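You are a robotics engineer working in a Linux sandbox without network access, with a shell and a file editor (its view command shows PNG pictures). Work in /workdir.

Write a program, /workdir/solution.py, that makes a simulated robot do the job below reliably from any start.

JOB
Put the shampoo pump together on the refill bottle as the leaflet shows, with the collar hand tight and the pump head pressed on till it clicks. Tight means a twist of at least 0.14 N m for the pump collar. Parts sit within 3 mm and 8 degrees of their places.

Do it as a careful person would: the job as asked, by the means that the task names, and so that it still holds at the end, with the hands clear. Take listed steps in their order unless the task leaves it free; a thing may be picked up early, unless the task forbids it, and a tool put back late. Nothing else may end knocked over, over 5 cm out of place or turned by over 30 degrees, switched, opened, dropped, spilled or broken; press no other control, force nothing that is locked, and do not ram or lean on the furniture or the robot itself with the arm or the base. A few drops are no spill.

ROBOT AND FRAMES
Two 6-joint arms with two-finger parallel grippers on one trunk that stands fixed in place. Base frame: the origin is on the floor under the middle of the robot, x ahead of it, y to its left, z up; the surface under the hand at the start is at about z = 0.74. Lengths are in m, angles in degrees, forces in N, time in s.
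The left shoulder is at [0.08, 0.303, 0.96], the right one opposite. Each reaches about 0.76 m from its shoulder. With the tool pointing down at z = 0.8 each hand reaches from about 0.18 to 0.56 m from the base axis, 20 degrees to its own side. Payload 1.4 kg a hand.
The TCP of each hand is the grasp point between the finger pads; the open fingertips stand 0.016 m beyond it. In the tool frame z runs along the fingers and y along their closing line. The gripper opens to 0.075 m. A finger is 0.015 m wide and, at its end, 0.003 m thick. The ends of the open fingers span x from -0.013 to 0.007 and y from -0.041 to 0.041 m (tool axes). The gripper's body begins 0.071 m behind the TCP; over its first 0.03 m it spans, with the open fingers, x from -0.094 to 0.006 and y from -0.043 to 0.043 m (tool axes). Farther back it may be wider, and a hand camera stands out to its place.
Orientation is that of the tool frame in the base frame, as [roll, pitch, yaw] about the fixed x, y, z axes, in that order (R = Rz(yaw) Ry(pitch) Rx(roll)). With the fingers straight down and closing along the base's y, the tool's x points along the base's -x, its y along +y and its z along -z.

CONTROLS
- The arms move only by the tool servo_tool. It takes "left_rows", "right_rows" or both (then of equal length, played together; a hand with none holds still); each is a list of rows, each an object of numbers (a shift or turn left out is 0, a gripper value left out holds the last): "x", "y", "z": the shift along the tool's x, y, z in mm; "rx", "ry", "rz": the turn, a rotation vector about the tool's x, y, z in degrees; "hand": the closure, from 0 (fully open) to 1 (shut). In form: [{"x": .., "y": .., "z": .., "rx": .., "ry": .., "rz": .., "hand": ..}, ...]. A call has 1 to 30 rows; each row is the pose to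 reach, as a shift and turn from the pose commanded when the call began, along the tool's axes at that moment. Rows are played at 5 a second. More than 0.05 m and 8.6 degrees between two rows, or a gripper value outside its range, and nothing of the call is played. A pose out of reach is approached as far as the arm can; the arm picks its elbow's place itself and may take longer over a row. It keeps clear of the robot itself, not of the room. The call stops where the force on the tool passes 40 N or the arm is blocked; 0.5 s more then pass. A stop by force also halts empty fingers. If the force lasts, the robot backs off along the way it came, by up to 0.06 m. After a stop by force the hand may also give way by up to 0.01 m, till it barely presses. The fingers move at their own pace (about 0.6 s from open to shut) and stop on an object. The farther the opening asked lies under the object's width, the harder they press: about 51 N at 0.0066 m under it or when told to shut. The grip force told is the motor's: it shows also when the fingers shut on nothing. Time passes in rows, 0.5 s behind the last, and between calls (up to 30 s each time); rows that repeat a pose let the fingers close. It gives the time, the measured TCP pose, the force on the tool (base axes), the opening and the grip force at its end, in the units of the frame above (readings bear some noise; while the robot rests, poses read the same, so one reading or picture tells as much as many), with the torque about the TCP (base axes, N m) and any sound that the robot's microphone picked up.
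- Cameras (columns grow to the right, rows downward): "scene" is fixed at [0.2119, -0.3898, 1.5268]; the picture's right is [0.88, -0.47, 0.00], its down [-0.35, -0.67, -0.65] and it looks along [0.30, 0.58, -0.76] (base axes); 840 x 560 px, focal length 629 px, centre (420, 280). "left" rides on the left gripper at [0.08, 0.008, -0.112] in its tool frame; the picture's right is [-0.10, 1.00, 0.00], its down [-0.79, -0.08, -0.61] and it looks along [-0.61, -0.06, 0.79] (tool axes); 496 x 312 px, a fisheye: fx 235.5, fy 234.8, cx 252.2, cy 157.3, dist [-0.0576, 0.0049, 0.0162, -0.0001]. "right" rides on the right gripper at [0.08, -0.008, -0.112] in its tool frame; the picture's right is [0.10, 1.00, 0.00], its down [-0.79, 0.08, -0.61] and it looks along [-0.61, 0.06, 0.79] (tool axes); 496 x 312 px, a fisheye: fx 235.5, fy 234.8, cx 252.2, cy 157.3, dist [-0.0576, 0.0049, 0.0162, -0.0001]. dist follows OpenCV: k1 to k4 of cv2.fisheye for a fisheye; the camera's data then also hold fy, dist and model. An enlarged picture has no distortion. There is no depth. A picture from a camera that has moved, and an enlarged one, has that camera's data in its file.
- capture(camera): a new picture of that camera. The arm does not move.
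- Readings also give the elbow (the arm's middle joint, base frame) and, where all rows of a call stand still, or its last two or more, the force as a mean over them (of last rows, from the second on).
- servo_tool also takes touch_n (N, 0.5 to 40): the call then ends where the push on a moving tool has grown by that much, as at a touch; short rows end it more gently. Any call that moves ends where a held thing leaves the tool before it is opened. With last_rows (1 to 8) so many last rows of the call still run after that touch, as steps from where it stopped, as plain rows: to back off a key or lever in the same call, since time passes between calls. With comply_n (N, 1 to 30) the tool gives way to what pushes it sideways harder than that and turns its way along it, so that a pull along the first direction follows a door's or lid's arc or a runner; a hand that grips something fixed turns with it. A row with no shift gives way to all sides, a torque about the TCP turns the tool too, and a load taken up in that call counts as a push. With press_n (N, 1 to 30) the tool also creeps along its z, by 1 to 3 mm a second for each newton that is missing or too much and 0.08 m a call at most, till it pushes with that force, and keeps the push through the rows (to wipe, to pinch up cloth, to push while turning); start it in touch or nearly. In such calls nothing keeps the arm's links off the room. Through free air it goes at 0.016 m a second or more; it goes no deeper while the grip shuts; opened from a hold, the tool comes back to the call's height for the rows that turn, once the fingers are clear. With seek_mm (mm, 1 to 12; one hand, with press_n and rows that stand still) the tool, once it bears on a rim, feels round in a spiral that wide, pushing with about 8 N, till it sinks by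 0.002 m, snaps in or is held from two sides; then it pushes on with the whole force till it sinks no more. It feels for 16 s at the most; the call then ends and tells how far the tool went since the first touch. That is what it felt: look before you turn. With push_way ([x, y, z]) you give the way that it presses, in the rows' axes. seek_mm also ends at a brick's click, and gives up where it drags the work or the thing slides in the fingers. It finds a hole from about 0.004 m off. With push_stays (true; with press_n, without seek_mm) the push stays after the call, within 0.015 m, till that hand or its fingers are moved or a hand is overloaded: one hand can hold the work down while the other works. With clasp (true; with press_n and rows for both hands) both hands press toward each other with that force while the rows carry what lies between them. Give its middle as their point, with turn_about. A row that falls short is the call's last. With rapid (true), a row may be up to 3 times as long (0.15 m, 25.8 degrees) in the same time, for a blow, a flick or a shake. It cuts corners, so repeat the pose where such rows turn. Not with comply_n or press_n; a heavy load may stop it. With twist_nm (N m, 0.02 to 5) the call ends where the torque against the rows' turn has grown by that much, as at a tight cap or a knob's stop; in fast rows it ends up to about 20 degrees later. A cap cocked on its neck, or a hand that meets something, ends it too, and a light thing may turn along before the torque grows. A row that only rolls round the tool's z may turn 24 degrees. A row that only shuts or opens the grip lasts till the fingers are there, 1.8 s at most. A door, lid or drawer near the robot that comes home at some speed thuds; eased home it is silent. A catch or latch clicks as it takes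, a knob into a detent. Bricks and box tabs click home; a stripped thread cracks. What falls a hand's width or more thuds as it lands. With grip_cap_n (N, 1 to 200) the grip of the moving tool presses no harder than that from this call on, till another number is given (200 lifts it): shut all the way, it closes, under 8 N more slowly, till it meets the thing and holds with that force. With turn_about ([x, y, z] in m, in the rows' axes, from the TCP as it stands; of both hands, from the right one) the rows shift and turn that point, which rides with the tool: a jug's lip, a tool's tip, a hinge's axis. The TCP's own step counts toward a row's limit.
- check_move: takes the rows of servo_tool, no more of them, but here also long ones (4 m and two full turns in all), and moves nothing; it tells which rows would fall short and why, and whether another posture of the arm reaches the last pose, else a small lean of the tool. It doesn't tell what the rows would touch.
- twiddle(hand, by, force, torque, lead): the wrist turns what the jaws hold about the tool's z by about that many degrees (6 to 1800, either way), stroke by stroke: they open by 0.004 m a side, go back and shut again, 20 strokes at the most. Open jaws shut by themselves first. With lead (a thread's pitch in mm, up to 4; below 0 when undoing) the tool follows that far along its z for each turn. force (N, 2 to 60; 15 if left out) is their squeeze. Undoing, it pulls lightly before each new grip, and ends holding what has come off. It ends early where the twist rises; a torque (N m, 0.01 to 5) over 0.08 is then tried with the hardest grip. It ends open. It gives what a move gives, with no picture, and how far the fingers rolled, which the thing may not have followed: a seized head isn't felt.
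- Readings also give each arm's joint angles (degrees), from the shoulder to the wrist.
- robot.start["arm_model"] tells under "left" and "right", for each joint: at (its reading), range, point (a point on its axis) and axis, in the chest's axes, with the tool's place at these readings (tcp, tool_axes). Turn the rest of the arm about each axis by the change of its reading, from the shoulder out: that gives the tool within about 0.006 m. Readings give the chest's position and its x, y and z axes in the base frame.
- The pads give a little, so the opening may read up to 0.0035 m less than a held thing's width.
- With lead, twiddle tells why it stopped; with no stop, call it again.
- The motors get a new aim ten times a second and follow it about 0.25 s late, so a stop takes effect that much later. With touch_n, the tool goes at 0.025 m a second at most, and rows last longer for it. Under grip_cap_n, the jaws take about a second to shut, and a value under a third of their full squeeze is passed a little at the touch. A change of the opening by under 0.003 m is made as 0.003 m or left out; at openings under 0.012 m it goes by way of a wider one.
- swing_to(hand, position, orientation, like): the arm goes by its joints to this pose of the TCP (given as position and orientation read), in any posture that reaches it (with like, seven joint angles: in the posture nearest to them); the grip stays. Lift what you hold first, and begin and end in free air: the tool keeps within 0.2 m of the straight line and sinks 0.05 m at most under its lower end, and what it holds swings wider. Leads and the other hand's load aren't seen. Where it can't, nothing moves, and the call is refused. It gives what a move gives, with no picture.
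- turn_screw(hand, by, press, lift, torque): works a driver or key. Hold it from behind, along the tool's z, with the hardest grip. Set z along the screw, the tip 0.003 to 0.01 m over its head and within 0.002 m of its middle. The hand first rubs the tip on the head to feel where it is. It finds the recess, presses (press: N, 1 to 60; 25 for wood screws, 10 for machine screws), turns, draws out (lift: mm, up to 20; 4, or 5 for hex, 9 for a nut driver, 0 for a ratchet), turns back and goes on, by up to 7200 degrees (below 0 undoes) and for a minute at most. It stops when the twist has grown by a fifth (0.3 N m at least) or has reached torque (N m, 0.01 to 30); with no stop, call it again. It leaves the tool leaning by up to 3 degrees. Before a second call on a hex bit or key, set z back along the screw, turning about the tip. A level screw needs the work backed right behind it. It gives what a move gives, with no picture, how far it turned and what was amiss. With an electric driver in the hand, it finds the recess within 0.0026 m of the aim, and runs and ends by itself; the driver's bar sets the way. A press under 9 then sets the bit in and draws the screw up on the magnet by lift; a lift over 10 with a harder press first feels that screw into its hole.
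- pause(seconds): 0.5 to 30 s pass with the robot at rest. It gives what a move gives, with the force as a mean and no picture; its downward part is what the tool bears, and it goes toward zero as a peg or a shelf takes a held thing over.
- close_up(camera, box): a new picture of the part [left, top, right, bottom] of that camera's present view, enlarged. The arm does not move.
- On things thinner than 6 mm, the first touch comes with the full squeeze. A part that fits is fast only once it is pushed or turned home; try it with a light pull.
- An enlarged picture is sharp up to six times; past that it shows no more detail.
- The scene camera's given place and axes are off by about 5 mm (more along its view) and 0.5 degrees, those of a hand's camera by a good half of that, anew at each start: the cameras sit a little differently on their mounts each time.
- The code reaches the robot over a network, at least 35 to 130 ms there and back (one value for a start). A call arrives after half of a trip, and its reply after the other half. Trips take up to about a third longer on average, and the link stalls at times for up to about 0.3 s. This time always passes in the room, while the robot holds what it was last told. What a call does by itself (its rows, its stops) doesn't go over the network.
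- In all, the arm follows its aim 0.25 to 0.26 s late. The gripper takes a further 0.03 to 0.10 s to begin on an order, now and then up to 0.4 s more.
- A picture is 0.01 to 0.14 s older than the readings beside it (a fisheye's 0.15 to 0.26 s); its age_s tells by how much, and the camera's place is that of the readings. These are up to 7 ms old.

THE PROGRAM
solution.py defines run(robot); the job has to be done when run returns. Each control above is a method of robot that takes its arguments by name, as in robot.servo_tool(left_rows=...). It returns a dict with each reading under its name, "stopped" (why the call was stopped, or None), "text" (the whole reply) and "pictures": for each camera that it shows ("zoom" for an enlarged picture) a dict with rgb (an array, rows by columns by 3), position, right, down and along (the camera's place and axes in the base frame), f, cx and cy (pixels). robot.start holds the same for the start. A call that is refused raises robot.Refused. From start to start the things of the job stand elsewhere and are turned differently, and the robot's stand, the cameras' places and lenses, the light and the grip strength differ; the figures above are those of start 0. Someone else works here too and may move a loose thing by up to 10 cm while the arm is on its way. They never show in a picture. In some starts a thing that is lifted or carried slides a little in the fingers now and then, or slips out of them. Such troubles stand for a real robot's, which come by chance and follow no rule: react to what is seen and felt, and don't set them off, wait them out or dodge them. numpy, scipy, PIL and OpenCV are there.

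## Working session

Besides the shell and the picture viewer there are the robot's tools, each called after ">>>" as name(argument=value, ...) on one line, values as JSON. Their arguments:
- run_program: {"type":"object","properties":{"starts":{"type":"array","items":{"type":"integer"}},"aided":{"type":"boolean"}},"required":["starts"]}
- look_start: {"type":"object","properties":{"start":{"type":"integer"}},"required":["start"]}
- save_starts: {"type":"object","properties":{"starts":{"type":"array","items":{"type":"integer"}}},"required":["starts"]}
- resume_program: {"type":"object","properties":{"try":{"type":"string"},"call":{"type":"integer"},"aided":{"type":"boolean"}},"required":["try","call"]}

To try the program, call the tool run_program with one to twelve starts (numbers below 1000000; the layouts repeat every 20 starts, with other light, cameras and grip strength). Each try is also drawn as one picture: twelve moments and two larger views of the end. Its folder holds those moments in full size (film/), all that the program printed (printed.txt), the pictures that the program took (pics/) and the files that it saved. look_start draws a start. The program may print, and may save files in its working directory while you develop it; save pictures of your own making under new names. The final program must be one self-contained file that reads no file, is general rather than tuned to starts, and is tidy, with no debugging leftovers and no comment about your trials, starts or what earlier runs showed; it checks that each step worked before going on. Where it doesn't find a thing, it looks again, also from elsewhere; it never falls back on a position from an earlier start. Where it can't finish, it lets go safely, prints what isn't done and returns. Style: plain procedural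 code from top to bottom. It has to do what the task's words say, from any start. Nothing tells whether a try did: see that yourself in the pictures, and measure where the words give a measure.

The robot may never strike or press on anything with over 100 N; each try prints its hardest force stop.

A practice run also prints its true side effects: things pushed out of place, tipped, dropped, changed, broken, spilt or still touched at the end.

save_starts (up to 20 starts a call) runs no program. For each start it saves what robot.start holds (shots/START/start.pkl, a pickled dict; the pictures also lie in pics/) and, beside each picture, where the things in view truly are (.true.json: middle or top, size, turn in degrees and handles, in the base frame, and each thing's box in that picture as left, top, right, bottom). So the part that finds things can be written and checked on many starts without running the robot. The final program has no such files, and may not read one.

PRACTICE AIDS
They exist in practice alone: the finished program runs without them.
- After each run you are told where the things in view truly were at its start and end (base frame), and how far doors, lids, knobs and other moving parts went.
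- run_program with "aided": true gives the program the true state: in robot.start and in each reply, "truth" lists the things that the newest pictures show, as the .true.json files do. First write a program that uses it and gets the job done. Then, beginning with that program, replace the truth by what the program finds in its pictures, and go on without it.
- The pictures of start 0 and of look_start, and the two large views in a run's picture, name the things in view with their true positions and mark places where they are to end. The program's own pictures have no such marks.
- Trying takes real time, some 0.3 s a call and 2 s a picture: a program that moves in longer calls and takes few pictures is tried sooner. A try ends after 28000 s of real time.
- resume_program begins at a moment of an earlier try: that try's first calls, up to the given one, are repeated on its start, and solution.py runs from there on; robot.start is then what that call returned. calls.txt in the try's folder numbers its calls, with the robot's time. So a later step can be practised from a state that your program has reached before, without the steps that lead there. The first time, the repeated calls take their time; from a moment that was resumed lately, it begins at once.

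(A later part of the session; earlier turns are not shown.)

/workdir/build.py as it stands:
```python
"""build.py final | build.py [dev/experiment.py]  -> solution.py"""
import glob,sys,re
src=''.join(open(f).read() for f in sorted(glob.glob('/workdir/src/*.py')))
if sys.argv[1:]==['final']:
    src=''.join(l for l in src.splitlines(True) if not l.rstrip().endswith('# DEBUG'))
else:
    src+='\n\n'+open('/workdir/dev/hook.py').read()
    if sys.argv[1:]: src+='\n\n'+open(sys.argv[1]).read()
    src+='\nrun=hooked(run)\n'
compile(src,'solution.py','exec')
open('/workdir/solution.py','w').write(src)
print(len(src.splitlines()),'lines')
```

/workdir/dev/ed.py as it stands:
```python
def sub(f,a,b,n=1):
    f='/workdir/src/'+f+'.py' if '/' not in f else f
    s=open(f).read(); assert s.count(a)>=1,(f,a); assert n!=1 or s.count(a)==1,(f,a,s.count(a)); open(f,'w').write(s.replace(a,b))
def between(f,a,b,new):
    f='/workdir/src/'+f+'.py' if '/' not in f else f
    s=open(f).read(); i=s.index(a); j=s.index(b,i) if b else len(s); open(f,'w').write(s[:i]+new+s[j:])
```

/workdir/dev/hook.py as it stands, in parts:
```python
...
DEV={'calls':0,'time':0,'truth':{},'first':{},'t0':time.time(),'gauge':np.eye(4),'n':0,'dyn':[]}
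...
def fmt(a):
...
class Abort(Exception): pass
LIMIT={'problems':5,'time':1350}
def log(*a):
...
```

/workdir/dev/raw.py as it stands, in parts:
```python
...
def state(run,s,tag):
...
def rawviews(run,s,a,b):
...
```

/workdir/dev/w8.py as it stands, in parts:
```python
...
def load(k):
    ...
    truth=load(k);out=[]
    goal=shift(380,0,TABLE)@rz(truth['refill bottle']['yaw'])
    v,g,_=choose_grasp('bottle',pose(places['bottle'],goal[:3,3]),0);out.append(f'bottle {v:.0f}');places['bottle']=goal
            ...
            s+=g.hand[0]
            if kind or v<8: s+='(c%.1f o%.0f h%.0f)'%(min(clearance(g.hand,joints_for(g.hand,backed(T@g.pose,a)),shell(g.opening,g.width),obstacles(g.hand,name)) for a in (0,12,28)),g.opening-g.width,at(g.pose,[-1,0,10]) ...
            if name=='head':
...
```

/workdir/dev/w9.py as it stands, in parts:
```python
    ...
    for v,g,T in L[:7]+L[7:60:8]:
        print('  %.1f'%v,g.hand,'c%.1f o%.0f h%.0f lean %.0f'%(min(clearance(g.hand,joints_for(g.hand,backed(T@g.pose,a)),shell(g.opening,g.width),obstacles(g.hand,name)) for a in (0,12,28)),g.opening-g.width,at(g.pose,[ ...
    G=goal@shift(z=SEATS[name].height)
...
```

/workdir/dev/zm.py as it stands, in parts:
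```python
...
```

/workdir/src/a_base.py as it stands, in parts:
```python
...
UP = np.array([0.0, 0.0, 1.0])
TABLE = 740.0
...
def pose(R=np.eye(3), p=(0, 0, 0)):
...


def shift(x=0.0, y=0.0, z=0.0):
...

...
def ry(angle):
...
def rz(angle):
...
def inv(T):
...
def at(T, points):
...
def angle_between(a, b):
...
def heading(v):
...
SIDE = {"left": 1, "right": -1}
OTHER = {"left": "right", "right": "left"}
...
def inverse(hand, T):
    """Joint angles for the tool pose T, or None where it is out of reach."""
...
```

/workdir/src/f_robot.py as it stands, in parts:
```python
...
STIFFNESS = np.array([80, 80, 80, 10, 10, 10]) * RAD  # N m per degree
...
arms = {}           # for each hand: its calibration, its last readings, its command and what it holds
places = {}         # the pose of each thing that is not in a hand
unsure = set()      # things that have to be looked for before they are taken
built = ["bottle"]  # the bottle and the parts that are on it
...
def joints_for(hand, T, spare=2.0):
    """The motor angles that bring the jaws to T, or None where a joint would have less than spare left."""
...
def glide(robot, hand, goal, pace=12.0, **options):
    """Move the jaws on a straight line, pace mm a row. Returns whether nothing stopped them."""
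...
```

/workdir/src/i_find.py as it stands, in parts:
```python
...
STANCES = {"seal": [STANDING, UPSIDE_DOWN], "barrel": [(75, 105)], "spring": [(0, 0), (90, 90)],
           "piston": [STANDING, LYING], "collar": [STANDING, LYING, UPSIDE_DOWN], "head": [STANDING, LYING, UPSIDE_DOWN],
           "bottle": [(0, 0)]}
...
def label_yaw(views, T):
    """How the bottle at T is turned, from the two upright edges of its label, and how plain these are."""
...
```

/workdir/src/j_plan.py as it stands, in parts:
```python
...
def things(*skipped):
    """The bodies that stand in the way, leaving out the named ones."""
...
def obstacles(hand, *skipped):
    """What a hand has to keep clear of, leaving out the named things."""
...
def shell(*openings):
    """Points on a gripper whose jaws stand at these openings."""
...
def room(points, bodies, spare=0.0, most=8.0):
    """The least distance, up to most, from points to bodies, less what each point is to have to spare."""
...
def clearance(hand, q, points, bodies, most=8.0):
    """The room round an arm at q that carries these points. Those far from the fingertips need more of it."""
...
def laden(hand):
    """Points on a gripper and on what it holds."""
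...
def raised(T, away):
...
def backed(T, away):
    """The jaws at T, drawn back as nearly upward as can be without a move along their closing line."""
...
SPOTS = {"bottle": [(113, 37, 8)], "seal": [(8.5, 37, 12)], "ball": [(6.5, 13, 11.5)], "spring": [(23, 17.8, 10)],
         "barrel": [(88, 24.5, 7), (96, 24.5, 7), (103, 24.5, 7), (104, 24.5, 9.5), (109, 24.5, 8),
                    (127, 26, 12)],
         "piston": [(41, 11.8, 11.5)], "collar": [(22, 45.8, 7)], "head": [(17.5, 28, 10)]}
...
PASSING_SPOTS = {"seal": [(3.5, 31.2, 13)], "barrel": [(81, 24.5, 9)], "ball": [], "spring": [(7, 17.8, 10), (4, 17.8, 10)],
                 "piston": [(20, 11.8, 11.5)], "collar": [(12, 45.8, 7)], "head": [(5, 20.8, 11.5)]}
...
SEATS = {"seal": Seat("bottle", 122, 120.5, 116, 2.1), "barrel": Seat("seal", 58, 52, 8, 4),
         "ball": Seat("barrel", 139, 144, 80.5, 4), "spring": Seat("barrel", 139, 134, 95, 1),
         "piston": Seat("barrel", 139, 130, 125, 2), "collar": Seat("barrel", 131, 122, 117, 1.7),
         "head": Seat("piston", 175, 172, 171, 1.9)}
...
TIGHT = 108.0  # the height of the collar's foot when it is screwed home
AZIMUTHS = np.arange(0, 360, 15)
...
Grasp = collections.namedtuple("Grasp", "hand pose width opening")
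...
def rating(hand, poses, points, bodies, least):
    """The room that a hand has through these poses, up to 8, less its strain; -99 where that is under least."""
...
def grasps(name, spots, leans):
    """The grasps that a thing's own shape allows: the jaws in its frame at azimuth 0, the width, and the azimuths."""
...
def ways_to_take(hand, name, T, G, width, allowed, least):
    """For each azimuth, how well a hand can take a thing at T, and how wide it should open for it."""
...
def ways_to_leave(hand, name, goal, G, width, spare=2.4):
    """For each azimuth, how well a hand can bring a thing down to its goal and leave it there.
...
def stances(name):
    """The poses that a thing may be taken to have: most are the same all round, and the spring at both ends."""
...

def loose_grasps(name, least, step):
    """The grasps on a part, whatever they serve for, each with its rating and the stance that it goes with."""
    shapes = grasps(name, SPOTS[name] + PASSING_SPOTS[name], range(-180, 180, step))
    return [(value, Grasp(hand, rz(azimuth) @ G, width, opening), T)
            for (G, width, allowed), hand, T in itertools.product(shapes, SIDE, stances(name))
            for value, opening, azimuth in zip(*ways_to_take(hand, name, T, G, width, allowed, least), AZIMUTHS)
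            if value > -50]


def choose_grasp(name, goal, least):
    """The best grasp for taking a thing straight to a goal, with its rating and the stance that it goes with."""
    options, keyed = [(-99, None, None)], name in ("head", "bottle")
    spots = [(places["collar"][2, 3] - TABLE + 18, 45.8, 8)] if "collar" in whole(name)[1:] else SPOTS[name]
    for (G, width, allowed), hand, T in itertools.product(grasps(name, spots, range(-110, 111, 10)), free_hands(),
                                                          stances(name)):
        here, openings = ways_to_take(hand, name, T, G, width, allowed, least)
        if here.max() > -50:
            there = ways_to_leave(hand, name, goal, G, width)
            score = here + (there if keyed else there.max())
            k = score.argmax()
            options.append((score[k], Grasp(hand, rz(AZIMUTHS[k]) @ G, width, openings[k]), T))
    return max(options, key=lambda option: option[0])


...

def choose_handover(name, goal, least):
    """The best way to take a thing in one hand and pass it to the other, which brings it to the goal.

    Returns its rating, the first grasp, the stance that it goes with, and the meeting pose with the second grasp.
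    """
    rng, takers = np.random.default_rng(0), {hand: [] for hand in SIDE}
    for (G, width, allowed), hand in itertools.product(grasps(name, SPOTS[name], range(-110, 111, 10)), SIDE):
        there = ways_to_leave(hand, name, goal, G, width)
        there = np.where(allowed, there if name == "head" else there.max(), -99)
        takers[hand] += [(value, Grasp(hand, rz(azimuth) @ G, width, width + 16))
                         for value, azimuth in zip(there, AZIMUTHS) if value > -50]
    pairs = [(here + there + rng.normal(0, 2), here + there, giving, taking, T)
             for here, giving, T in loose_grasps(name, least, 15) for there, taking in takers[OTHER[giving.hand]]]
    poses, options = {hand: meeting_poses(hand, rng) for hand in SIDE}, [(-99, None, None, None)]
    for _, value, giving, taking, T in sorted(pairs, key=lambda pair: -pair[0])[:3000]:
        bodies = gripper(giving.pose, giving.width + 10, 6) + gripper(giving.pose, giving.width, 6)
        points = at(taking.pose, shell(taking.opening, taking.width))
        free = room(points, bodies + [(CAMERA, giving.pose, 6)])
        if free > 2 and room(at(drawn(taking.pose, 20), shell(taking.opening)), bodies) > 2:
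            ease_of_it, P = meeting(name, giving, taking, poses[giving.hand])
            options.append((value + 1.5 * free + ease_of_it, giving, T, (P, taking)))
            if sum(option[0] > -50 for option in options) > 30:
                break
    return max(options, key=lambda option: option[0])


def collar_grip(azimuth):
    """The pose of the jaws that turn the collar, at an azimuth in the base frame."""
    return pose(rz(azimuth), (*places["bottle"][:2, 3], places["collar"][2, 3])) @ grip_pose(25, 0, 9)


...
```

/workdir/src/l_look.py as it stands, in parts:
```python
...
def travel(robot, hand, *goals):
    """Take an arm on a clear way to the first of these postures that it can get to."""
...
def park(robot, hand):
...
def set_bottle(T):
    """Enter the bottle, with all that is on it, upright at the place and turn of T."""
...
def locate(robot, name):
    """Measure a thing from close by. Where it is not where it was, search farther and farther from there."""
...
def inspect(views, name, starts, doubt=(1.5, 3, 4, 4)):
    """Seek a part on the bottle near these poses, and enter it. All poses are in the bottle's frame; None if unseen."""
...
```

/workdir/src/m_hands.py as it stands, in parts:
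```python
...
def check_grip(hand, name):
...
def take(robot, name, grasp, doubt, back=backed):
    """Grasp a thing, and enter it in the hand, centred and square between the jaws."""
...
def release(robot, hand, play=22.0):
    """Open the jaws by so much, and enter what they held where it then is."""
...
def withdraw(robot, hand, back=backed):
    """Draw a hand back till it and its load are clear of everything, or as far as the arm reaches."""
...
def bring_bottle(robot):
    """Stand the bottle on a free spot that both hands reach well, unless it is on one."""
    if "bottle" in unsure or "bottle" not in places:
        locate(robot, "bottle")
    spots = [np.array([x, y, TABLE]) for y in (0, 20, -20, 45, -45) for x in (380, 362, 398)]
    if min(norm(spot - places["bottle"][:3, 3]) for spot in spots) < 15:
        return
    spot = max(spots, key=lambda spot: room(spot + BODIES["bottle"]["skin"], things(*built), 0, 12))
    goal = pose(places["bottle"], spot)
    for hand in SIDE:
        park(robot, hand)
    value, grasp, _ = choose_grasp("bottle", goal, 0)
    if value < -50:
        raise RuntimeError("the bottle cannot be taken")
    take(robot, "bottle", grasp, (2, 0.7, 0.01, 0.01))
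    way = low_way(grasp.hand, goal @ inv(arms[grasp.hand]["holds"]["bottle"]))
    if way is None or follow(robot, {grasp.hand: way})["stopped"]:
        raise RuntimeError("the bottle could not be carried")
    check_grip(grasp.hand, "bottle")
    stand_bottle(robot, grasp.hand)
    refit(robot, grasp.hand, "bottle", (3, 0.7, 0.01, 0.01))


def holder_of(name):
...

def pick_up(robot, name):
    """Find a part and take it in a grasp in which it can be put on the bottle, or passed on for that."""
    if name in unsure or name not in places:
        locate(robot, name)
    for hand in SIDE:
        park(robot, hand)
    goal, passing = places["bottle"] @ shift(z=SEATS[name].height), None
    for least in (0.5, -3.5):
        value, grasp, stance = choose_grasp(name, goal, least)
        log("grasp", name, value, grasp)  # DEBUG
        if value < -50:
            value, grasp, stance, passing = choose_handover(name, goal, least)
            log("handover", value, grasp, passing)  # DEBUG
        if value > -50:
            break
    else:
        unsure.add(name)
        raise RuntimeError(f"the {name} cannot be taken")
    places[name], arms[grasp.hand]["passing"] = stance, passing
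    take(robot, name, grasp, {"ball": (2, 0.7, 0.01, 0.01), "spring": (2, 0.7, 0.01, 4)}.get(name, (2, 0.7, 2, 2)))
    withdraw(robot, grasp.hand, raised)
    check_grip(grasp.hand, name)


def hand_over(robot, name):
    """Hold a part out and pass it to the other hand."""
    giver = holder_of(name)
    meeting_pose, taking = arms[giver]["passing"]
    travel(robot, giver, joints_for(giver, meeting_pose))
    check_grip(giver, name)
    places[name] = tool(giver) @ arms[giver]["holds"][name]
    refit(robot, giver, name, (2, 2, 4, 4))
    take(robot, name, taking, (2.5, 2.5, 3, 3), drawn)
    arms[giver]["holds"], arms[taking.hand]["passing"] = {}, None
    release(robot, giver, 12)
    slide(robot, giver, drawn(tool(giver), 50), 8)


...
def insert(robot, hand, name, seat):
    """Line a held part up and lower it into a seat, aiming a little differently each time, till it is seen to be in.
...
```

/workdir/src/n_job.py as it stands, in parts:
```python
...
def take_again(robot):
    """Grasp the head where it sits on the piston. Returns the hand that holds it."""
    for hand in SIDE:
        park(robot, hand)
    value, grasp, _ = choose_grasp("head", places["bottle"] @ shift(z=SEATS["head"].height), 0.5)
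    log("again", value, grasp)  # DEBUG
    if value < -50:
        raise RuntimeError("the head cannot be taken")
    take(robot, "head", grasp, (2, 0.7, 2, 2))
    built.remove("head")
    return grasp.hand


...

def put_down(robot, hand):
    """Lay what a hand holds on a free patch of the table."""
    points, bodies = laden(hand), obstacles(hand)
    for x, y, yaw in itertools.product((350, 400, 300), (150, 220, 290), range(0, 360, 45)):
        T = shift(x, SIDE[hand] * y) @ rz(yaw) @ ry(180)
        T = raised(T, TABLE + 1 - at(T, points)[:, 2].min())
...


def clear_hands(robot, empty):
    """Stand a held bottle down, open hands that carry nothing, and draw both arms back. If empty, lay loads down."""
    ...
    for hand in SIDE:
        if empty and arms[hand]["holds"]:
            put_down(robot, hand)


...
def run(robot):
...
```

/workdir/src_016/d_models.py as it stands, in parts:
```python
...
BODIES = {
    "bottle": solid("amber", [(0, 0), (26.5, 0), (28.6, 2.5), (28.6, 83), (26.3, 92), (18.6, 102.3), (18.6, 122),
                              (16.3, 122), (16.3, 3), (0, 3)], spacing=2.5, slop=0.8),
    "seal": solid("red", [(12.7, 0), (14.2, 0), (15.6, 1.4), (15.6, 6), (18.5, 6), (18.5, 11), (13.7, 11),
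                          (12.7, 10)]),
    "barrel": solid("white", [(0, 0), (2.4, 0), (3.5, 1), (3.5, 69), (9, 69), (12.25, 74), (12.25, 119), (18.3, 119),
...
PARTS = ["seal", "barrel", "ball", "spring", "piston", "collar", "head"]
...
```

```bash
cd /workdir/dev && cat > w10.py <<'EOF'
from w8 import *
k,name=6,'head'
truth=load(k);goal=shift(380,0,TABLE)@rz(truth['refill bottle']['yaw']);places['bottle']=goal
for n in PARTS[:PARTS.index(name)]: places[n]=goal@shift(z=SEATS[n].height if n!='collar' else TIGHT);built.append(n)
GG=goal@shift(z=171);print(fmt(places['head']),heading(places['head'][:3,0]))
for (G,w,al),hand in itertools.product(grasps(name,SPOTS[name],range(-110,111,10)),SIDE):
    here,op=ways_to_take(hand,name,places[name],G,w,al,.5)
    if here.max()>-50:
        there=ways_to_leave(hand,name,GG,G,w)
        print(hand,'lean %.0f'%np.degrees(np.arctan2(-G[0,2],-G[2,2])),[(int(a),round(float(h)),round(float(t)),None if (q:=inverse(hand,GG@rz(a)@G)) is None else q.round().astype(int).tolist()) for a,h,t in zip(AZIMUTHS,here,there) if h>-50])
EOF
python3 w10.py
```

```text
<[558.8 -83.7 745.8] z[-0.01 -0.    1.  ]> -14.269952062050201
left lean -50 [(15, 2, 1, [31, 17, 104, 28, 48, -48]), (315, 6, -98, None), (330, 3, -98, [30, 52, 46, 100, 43, -115])]
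right lean -50 [(15, 2, -100, None), (30, 4, -99, None), (45, 6, -99, None), (330, 3, -98, None)]
left lean -40 [(315, 5, -98, None), (330, 4, -98, [33, 47, 52, 92, 51, -107])]
right lean -40 [(15, 2, -100, None), (30, 3, -99, None), (45, 6, -98, [53, 58, 32, 109, 126, 120]), (330, 4, -98, None)]
right lean -30 [(15, 3, -99, None), (30, 3, -99, [49, 61, 23, 114, 114, 129]), (45, 6, -98, [49, 49, 45, 97, 118, 113]), (330, 4, -98, None)]
right lean -20 [(0, 2, -98, [44, 54, 34, 109, 100, 152]), (15, 3, -99, [45, 51, 40, 103, 104, 138]), (30, 4, -99, [45, 47, 47, 97, 107, 123]), (45, 6, -98, [46, 43, 54, 89, 109, 108]), (330, 3, -97, [43, 58, 27, 115, 90, 179]), (345, 3, -98, [44, 57, 29, 113, 95, 166])]
right lean -0 [(150, 1, -97, [43, 57, 30, 93, 90, -1])]
right lean 10 [(150, 3, -97, None)]
right lean 20 [(150, 4, -97, None)]
right lean 30 [(150, 4, -98, None)]
```

```bash
cd /workdir && cat > /tmp/e3.py <<'EOF'
from ed import *
between('j_plan','def loose_grasps(','def choose_grasp','''def loose_grasps(name):
    """The grasps on a part, whatever they serve for, best first: rating, grasp, and the stance that it goes with."""
    shapes = grasps(name, SPOTS[name] + PASSING_SPOTS[name], range(-180, 180, 5))
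    found = [(value, Grasp(hand, rz(azimuth) @ G, width, opening), T)
             for (G, width, allowed), hand, T in itertools.product(shapes, SIDE, stances(name))
             for value, opening, azimuth in zip(*ways_to_take(hand, name, T, G, width, allowed, -3.5), AZIMUTHS)
             if value > -50]
    return sorted(found, key=lambda option: -option[0])


''')
sub('j_plan','def choose_grasp(name, goal, least):','def choose_grasp(name, goal):')
sub('j_plan','here, openings = ways_to_take(hand, name, T, G, width, allowed, least)','here, openings = ways_to_take(hand, name, T, G, width, allowed, 0.5)')
sub('j_plan','''def choose_handover(name, goal, least):
    """The best way to take a thing in one hand and pass it to the other, which brings it to the goal.
''','''def choose_handover(name, goal, loose):
    """The best way to take a thing in one of the loose grasps and pass it to the hand that brings it to the goal.
''')
sub('j_plan','''for here, giving, T in loose_grasps(name, least, 15) for there, taking in takers[OTHER[giving.hand]]]''','''for here, giving, T in loose if here > 0.5 for there, taking in takers[OTHER[giving.hand]]]''')
sub('j_plan','''def collar_grip(azimuth):''','''def choose_patch(hand, name):
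    """The pose of the jaws for laying a held part on the table, with room round it, as nearly as it rests. Or None."""
    def resting(T):
        return raised(T, TABLE + 1 - at(T, points)[:, 2].min())

    def fall(lean):
        T = resting(ry(lean)) @ H
        tilts = [abs(angle_between(T[:3, 2], UP) - 90 * round(low / 90)) for low, _ in STANCES.get(name, [])]
        return min(tilts, default=0) + 2 * at(T, BODIES[name]["skin"])[:, 2].min() + abs(lean - 180) / 20

    H, points, bodies, options = arms[hand]["holds"][name], laden(hand), obstacles(hand), [(-50, None)]
    lean = min(range(125, 240, 5), key=fall)
    for x, y, yaw in itertools.product((300, 345, 390), (150, 215, 280, 345), range(0, 360, 30)):
        T = resting(shift(x, SIDE[hand] * y) @ rz(yaw) @ ry(lean))
        value = rating(hand, [T, raised(T, 50)], points, bodies, 0)
        options.append((value + room(at(T @ H, BODIES[name]["skin"]), things(), 0, 50) / 5, T))
    return max(options, key=lambda option: option[0])[1]


def collar_grip(azimuth):''')
sub('m_hands','choose_grasp("bottle", goal, 0)','choose_grasp("bottle", goal)')
sub('n_job','shift(z=SEATS["head"].height), 0.5)','shift(z=SEATS["head"].height))')
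between('n_job','def put_down(','def clear_hands','')
sub('n_job','''        if empty and arms[hand]["holds"]:
            put_down(robot, hand)
''','''        if empty and arms[hand]["holds"]:
            put_down(robot, next(iter(arms[hand]["holds"])))
''')
between('m_hands','def pick_up(','def hand_over','''def put_down(robot, name):
    """Lay a held part on a free patch of the table."""
    hand = holder_of(name)
    if (T := choose_patch(hand, name)) is None:
        raise RuntimeError(f"there is no room for the {name}")
    travel(robot, hand, joints_for(hand, raised(T, 50)))
    glide(robot, hand, T, 5)
    release(robot, hand, 12)
    unsure.add(name)
    withdraw(robot, hand)
    park(robot, hand)


def pick_up(robot, name):
    """Find a part and take it in a grasp in which it can be put on the bottle, or passed on for that.

    Where it lies too awkwardly for either, it is first laid somewhere else.
    """
    for _ in range(3):
        if name in unsure or name not in places:
            locate(robot, name)
        for hand in SIDE:
            park(robot, hand)
        goal, passing = places["bottle"] @ shift(z=SEATS[name].height), None
        value, grasp, stance = choose_grasp(name, goal)
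        loose = loose_grasps(name) if value < -50 else []
        if loose and name not in ("ball", "spring"):
            value, grasp, stance, passing = choose_handover(name, goal, loose)
        if value < -50 and not loose:
            break
        if value < -50:
            _, grasp, stance = loose[0]
        log("grasp", name, value, grasp, passing, [option[0] for option in loose[:3]])  # DEBUG
        places[name], arms[grasp.hand]["passing"] = stance, passing
        doubt = {"ball": (2, 0.7, 0.01, 0.01), "spring": (2, 0.7, 0.01, 4)}.get(name, (2, 0.7, 2, 2))
        take(robot, name, grasp, doubt)
        withdraw(robot, grasp.hand, raised)
        check_grip(grasp.hand, name)
        if value > -50:
            return
        put_down(robot, name)
    unsure.add(name)
    raise RuntimeError(f"the {name} cannot be taken")


''')
EOF
PYTHONPATH=dev python3 /tmp/e3.py && python3 build.py && cd dev && cat > w11.py <<'EOF'
from w8 import *
for k,name in ((3,'barrel'),(7,'spring'),(6,'head'),(4,'barrel'),(7,'barrel'),(11,'head'),(1,'piston'),(0,'seal'),(0,'ball'),(0,'collar'),(0,'piston'))[int(sys.argv[1])::2]:
    truth=load(k);goal=shift(380,0,TABLE)@rz(truth['refill bottle']['yaw']);places['bottle']=goal
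    for n in PARTS[:PARTS.index(name)]: places[n]=goal@shift(z=SEATS[n].height if n!='collar' else TIGHT);built.append(n)
    G=goal@shift(z=SEATS[name].height);t=time.time()
    L=loose_grasps(name);t1=time.time()-t;h=choose_handover(name,G,L) if name not in('ball','spring') else [0,None];print(k,name,'loose %.1f n=%d %.0fs'%(L[0][0],len(L),t1),'H %.0f %.0fs'%(h[0],time.time()-t),h[1] and 'c%.1f o%.0f h%.0f'%(min(clearance(h[1].hand,joints_for(h[1].hand,backed(h[2]@h[1].pose,a)),shell(h[1].opening,h[1].width),obstacles(h[1].hand,name)) for a in (0,12,28)),h[1].opening-h[1].width,at(h[1].pose,[-1,0,10])[2]))
    v,g,T=L[0];arms[g.hand].update(holds={name:inv(g.pose)},opening=g.width);places.pop(name);t=time.time()
    P=choose_patch(g.hand,name);places[name]=P@inv(g.pose);print('   patch',g.hand,fmt(P),'part',fmt(places[name]),'low %.1f'%(at(places[name],BODIES[name]['skin'])[:,2].min()-TABLE),'%.1fs'%(time.time()-t))
    arms[g.hand].update(holds={},opening=75)
    places[name]=raised(places[name],TABLE-at(places[name],BODIES[name]['skin'])[:,2].min())
    print('   then',fmt(choose_grasp(name,G)[:2]))
EOF
(python3 w11.py 0 > /tmp/a.txt 2>&1 & python3 w11.py 1 > /tmp/b.txt 2>&1; wait; cat /tmp/a.txt /tmp/b.txt)
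```

```text
2500 lines
3 barrel loose 5.3 n=32 4s H 28 13s c5.3 o11 h82
   patch left <[300.  345.  765.8] z[ 0.    0.64 -0.77]> part <[300.  247.9 759.1] z[0. 1. 0.]> low 1.0 0.2s
   then [12.78 [left <[ 6.2  0.  99.3] z[-0.94  0.   -0.34]> 24.50 40.50]]
6 head loose 6.3 n=65 3s H -99 14s None
   patch right <[ 300.  -280.   766.7] z[-0.   -0.5  -0.87]> part <[ 300.  -285.9  741. ] z[0. 0. 1.]> low 1.0 0.3s
   then [15.95 [right <[ 2.7 -0.  27.2] z[-0.17  0.   -0.98]> 28 44.00]]
7 barrel loose 7.1 n=205 6s H 28 13s c6.8 o16 h81
   patch left <[300.  215.  767.7] z[-0.13 -0.22 -0.97]> part <[338.9 282.3 759.3] z[-0.5  -0.87  0.  ]> low 1.0 0.3s
   then [13.45 [left <[  5.6   0.  100.4] z[-0.87  0.   -0.5 ]> 24.50 40.50]]
1 piston loose 6.2 n=154 3s H 39 8s c6.9 o16 h20
   patch right <[ 300.  -345.   761.4] z[-0.04 -0.08 -1.  ]> part <[ 289.  -364.1  750. ] z[0.5  0.87 0.  ]> low 1.0 0.3s
   then [15.72 [right <[10.5 -0.  45.9] z[-0.87  0.   -0.5 ]> 11.80 27.80]]
0 ball loose 4.9 n=221 4s H 0 4s None
   patch left <[300. 280. 759.] z[ 0.  0. -1.]> part <[301. 280. 741.] z[0. 0. 1.]> low 1.0 0.3s
   then [9.86 [left <[ 1. -0. 18.] z[-0.  0. -1.]> 13 29.00]]
0 piston loose 8.0 n=417 7s H -99 20s None
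   patch left <[300. 280. 792.] z[ 0.    0.42 -0.91]> part <[300.  285.8 741. ] z[0. 0. 1.]> low 1.0 0.3s
   then [18.44 [left <[-1.5 -2.6 52.2] z[ 0.09  0.15 -0.98]> 11.80 27.80]]
7 spring loose 0.1 n=19 5s H 0 5s None
   patch left <[300.  280.  759.5] z[ 0.15  0.09 -0.98]> part <[305.8 283.4 749.8] z[-0.87 -0.5   0.  ]> low 1.0 0.2s
   then [11.26 [left <[ 9.2 -0.  27.1] z[-0.87  0.   -0.5 ]> 17.80 33.80]]
4 barrel loose 6.3 n=71 6s H 27 12s c5.1 o16 h82
   patch left <[300.  280.  764.5] z[-0.   -0.57 -0.82]> part <[300.  363.2 759.3] z[-0. -1. -0.]> low 1.0 0.4s
   then [12.91 [left <[  5.6   0.  100.4] z[-0.87  0.   -0.5 ]> 24.50 40.50]]
11 head loose 5.5 n=92 3s H 34 8s c8.0 o16 h4
   patch right <[ 300.  -280.   771.5] z[-0.09  0.   -1.  ]> part <[ 300. -280.  765.] z[ 0.  0. -1.]> low 1.0 0.4s
   then [-99 None]
0 seal loose 7.7 n=223 5s H -99 15s None
   patch left <[300.  280.  761.5] z[-0.09  0.   -1.  ]> part <[300. 280. 741.] z[0. 0. 1.]> low 1.0 0.4s
   then [18.02 [left <[-0.5 -0.9 20.5] z[ 0.  0. -1.]> 37 53.00]]
0 collar loose 7.7 n=425 6s H -99 16s None
   patch right <[ 300.  -280.   770.1] z[-0.17  0.   -0.98]> part <[ 299.8 -280.   741. ] z[0. 0. 1.]> low 1.0 0.3s
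   then [18.00 [right <[ 0.   3.3 28.2] z[-0.   -0.34 -0.94]> 45.80 61.80]]
```

```bash
cd /workdir && python3 - <<'EOF'
import sys;sys.path.insert(0,'dev')
from ed import *
sub('/workdir/dev/fake.py',"r={'heard':'snap',","r={'heard':'snap' if DEV.pop('snap',0) else '',")
sub('/workdir/dev/fake.py',"run(R);print","""_pressing=pressing
def pressing(hand,T,f):
    if f>22 and 'head' in arms[hand]['holds']: DEV['snap']=1
    return _pressing(hand,T,f)
_firm=firmness
def firmness(hand,T):
    global STIFFNESS
    STIFFNESS/=1e3
    try: return _firm(hand,T)
    finally: STIFFNESS*=1e3
run(R);print""")
EOF
python3 build.py && cd dev && (for k in 7 3 0; do python3 fake.py $k; done > /tmp/a.txt 2>&1 & for k in 6 11 13; do python3 fake.py $k; done > /tmp/b.txt 2>&1; wait; cat /tmp/a.txt /tmp/b.txt; grep -E "PROBLEM|again|Trace" /tmp/fake_start{7,3,0,6,11,13}/log.txt)
```

```text
2500 lines
The pump is assembled.
7 sim 667.2999999999996 calls 440 pics 123 cpu 62.559779397
The pump is assembled.
3 sim 660.7999999999994 calls 421 pics 118 cpu 52.0482996
The pump is assembled.
0 sim 633.4000000000003 calls 438 pics 119 cpu 38.775464446
The pump is assembled.
6 sim 700.900000000001 calls 443 pics 129 cpu 58.792140224
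The pump is assembled.
11 sim 650.5999999999989 calls 423 pics 118 cpu 47.22889469
The pump is assembled.
13 sim 565.2000000000008 calls 381 pics 113 cpu 39.389445546
/tmp/fake_start6/log.txt:383 588s PROBLEM the head does not sit right
/tmp/fake_start6/log.txt:412 660s again 16.44 [right, <[ 2.4 -1.4 27.2] z[-0.15  0.09 -0.98] y-30>, 28, 44.00]
```

```bash
cd /workdir/dev && cat > w12.py <<'EOF'
from raw import *
report=lambda *a:None
for s in (41,52,55,43):
    dev=state(16,s,'tighten_the_collar');c=dev['calls']
    vs=rawviews(16,s,c,c+17)
    print(s,'true',dev['truth']['refill bottle']['yaw'],len(vs),label_yaw(vs[:6],places['bottle']),label_yaw(vs[:3],places['bottle']))
dev=state(16,41,'press_on_the_head');hand=[h for h in SIDE if arms[h]['holds']][0];arms[hand]['holds']={}
vs=rawviews(16,41,644,654);print(len(vs));set_bottle(pose(places['bottle'],(375.6,-4.1,742.3)))
places['head']=places['bottle']@shift(z=164);built.append('head')
VERB=True;t=time.time()
T=inspect(vs,'head',[shift(z=164)@rz(y) for y in (0,-12,12,-25,25)],(2,6,6,6));print(fmt(T),heading(T[:3,0]),time.time()-t)
for s,a,b in ((43,616,619),(58,602,605),(51,572,575)):
    dev=state(16,s,'set_the_head_straight');vs=rawviews(16,s,a,b);VERB=False
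    for off in (0,18,-30):
        t=time.time();T=inspect(vs,'head',[shift(z=164)@rz(y+off) for y in (0,-12,12,-25,25)]);print(s,len(vs),off,fmt(T),heading(T[:3,0]),time.time()-t)
EOF
python3 w12.py 2>&1 | grep -v "^compare" | cut -c1-200
```

```text
41 true -74.0 6 (np.float64(287.0), np.float32(1.9269235)) (np.float64(287.0), np.float32(2.3146932))
52 true -59.0 6 (np.float64(300.0), np.float32(2.0078425)) (np.float64(302.0), np.float32(1.3771403))
55 true -51.0 6 (np.float64(308.0), np.float32(1.6046273)) (np.float64(314.0), np.float32(1.4445608))
43 true -76.0 6 (np.float64(285.0), np.float32(1.7440591)) (np.float64(286.0), np.float32(2.2248836))
3
Traceback (most recent call last):
  File "/workdir/dev/w12.py", line 11, in <module>
    T=inspect(vs,'head',[shift(z=164)@rz(y) for y in (0,-12,12,-25,25)],(2,6,6,6));print(fmt(T),heading(T[:3,0]),time.time()-t)
                                                                                                        ~^^^^^^
TypeError: 'NoneType' object is not subscriptable
```

```bash
cd /workdir/dev && sed -i 's/;print(fmt(T),heading(T\[:3,0\]),time.time()-t)$/;print(fmt(T),T is not None and heading(T[:3,0]),time.time()-t)/; s/^VERB=True/sheet([overlay(v,[(BODIES["bottle"],places["bottle"]),(BODIES["head"],places["head"])]) for v in vs],cols=3,size=450);VERB=True/' w12.py && python3 w12.py 2>&1 | tail -n +5 | cut -c1-200
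```

```text
3
None False 66.38624358177185
43 2 0 <[  0.6   0.4 164.9] z[0.02 0.02 1.  ]> 0.688725067608291 6.975820541381836
43 2 18 <[  0.6   0.5 164.9] z[0.02 0.02 1.  ]> 0.8507312198731662 20.734747886657715
43 2 -30 <[  0.6   0.3 164.8] z[0.02 0.03 1.  ]> -0.16667953303569075 26.797310829162598
58 2 0 <[ -0.5  -0.6 164.7] z[0.01 0.04 1.  ]> 0.590778801497395 7.978661775588989
58 2 18 <[ -0.5  -0.6 164.7] z[0.01 0.04 1.  ]> 0.6688960976738018 22.628381967544556
58 2 -30 <[ -0.7  -0.8 164.7] z[0.01 0.04 1.  ]> -0.010527820430929279 35.78818726539612
51 2 0 <[ -0.4   0.1 164.7] z[ 0.03 -0.    1.  ]> 1.5922998546654437 14.355806350708008
51 2 18 <[ -0.3   0.1 164.7] z[ 0.02 -0.    1.  ]> 1.562876861898459 24.63891053199768
51 2 -30 <[ -0.4   0.  164.8] z[ 0.01 -0.01  1.  ]> -0.923636495172854 27.934985399246216
```

View /workdir/pics/v.png

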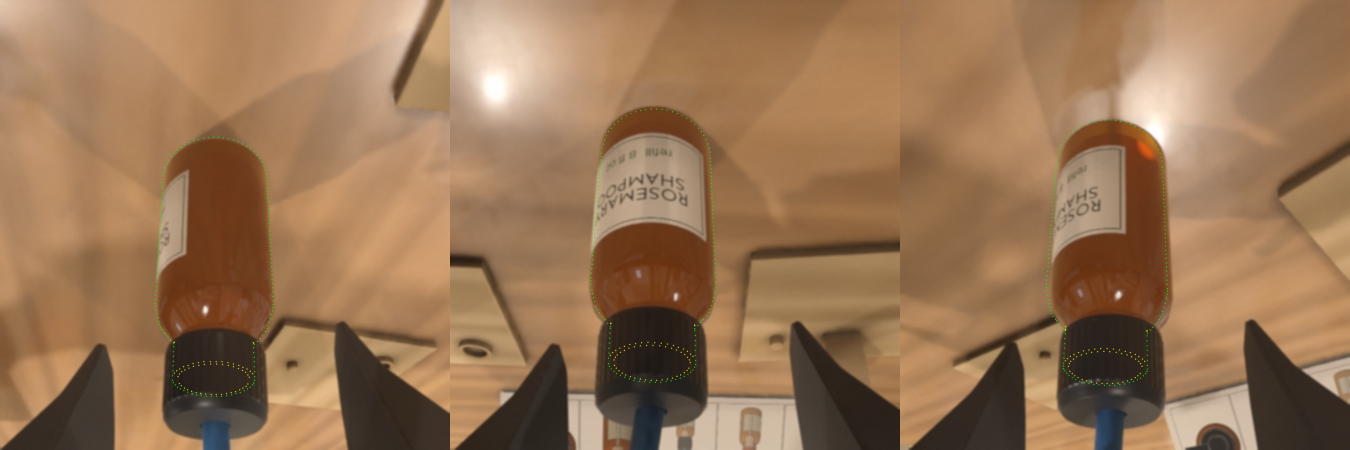

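```bash
cd /workdir && sed -i "s/LIMIT={'problems':5,'time':1350}/LIMIT={'problems':5,'time':1600}/" dev/hook.py && python3 build.py && rm -rf src_017 && cp -r src src_017
```

```text
2500 lines
```

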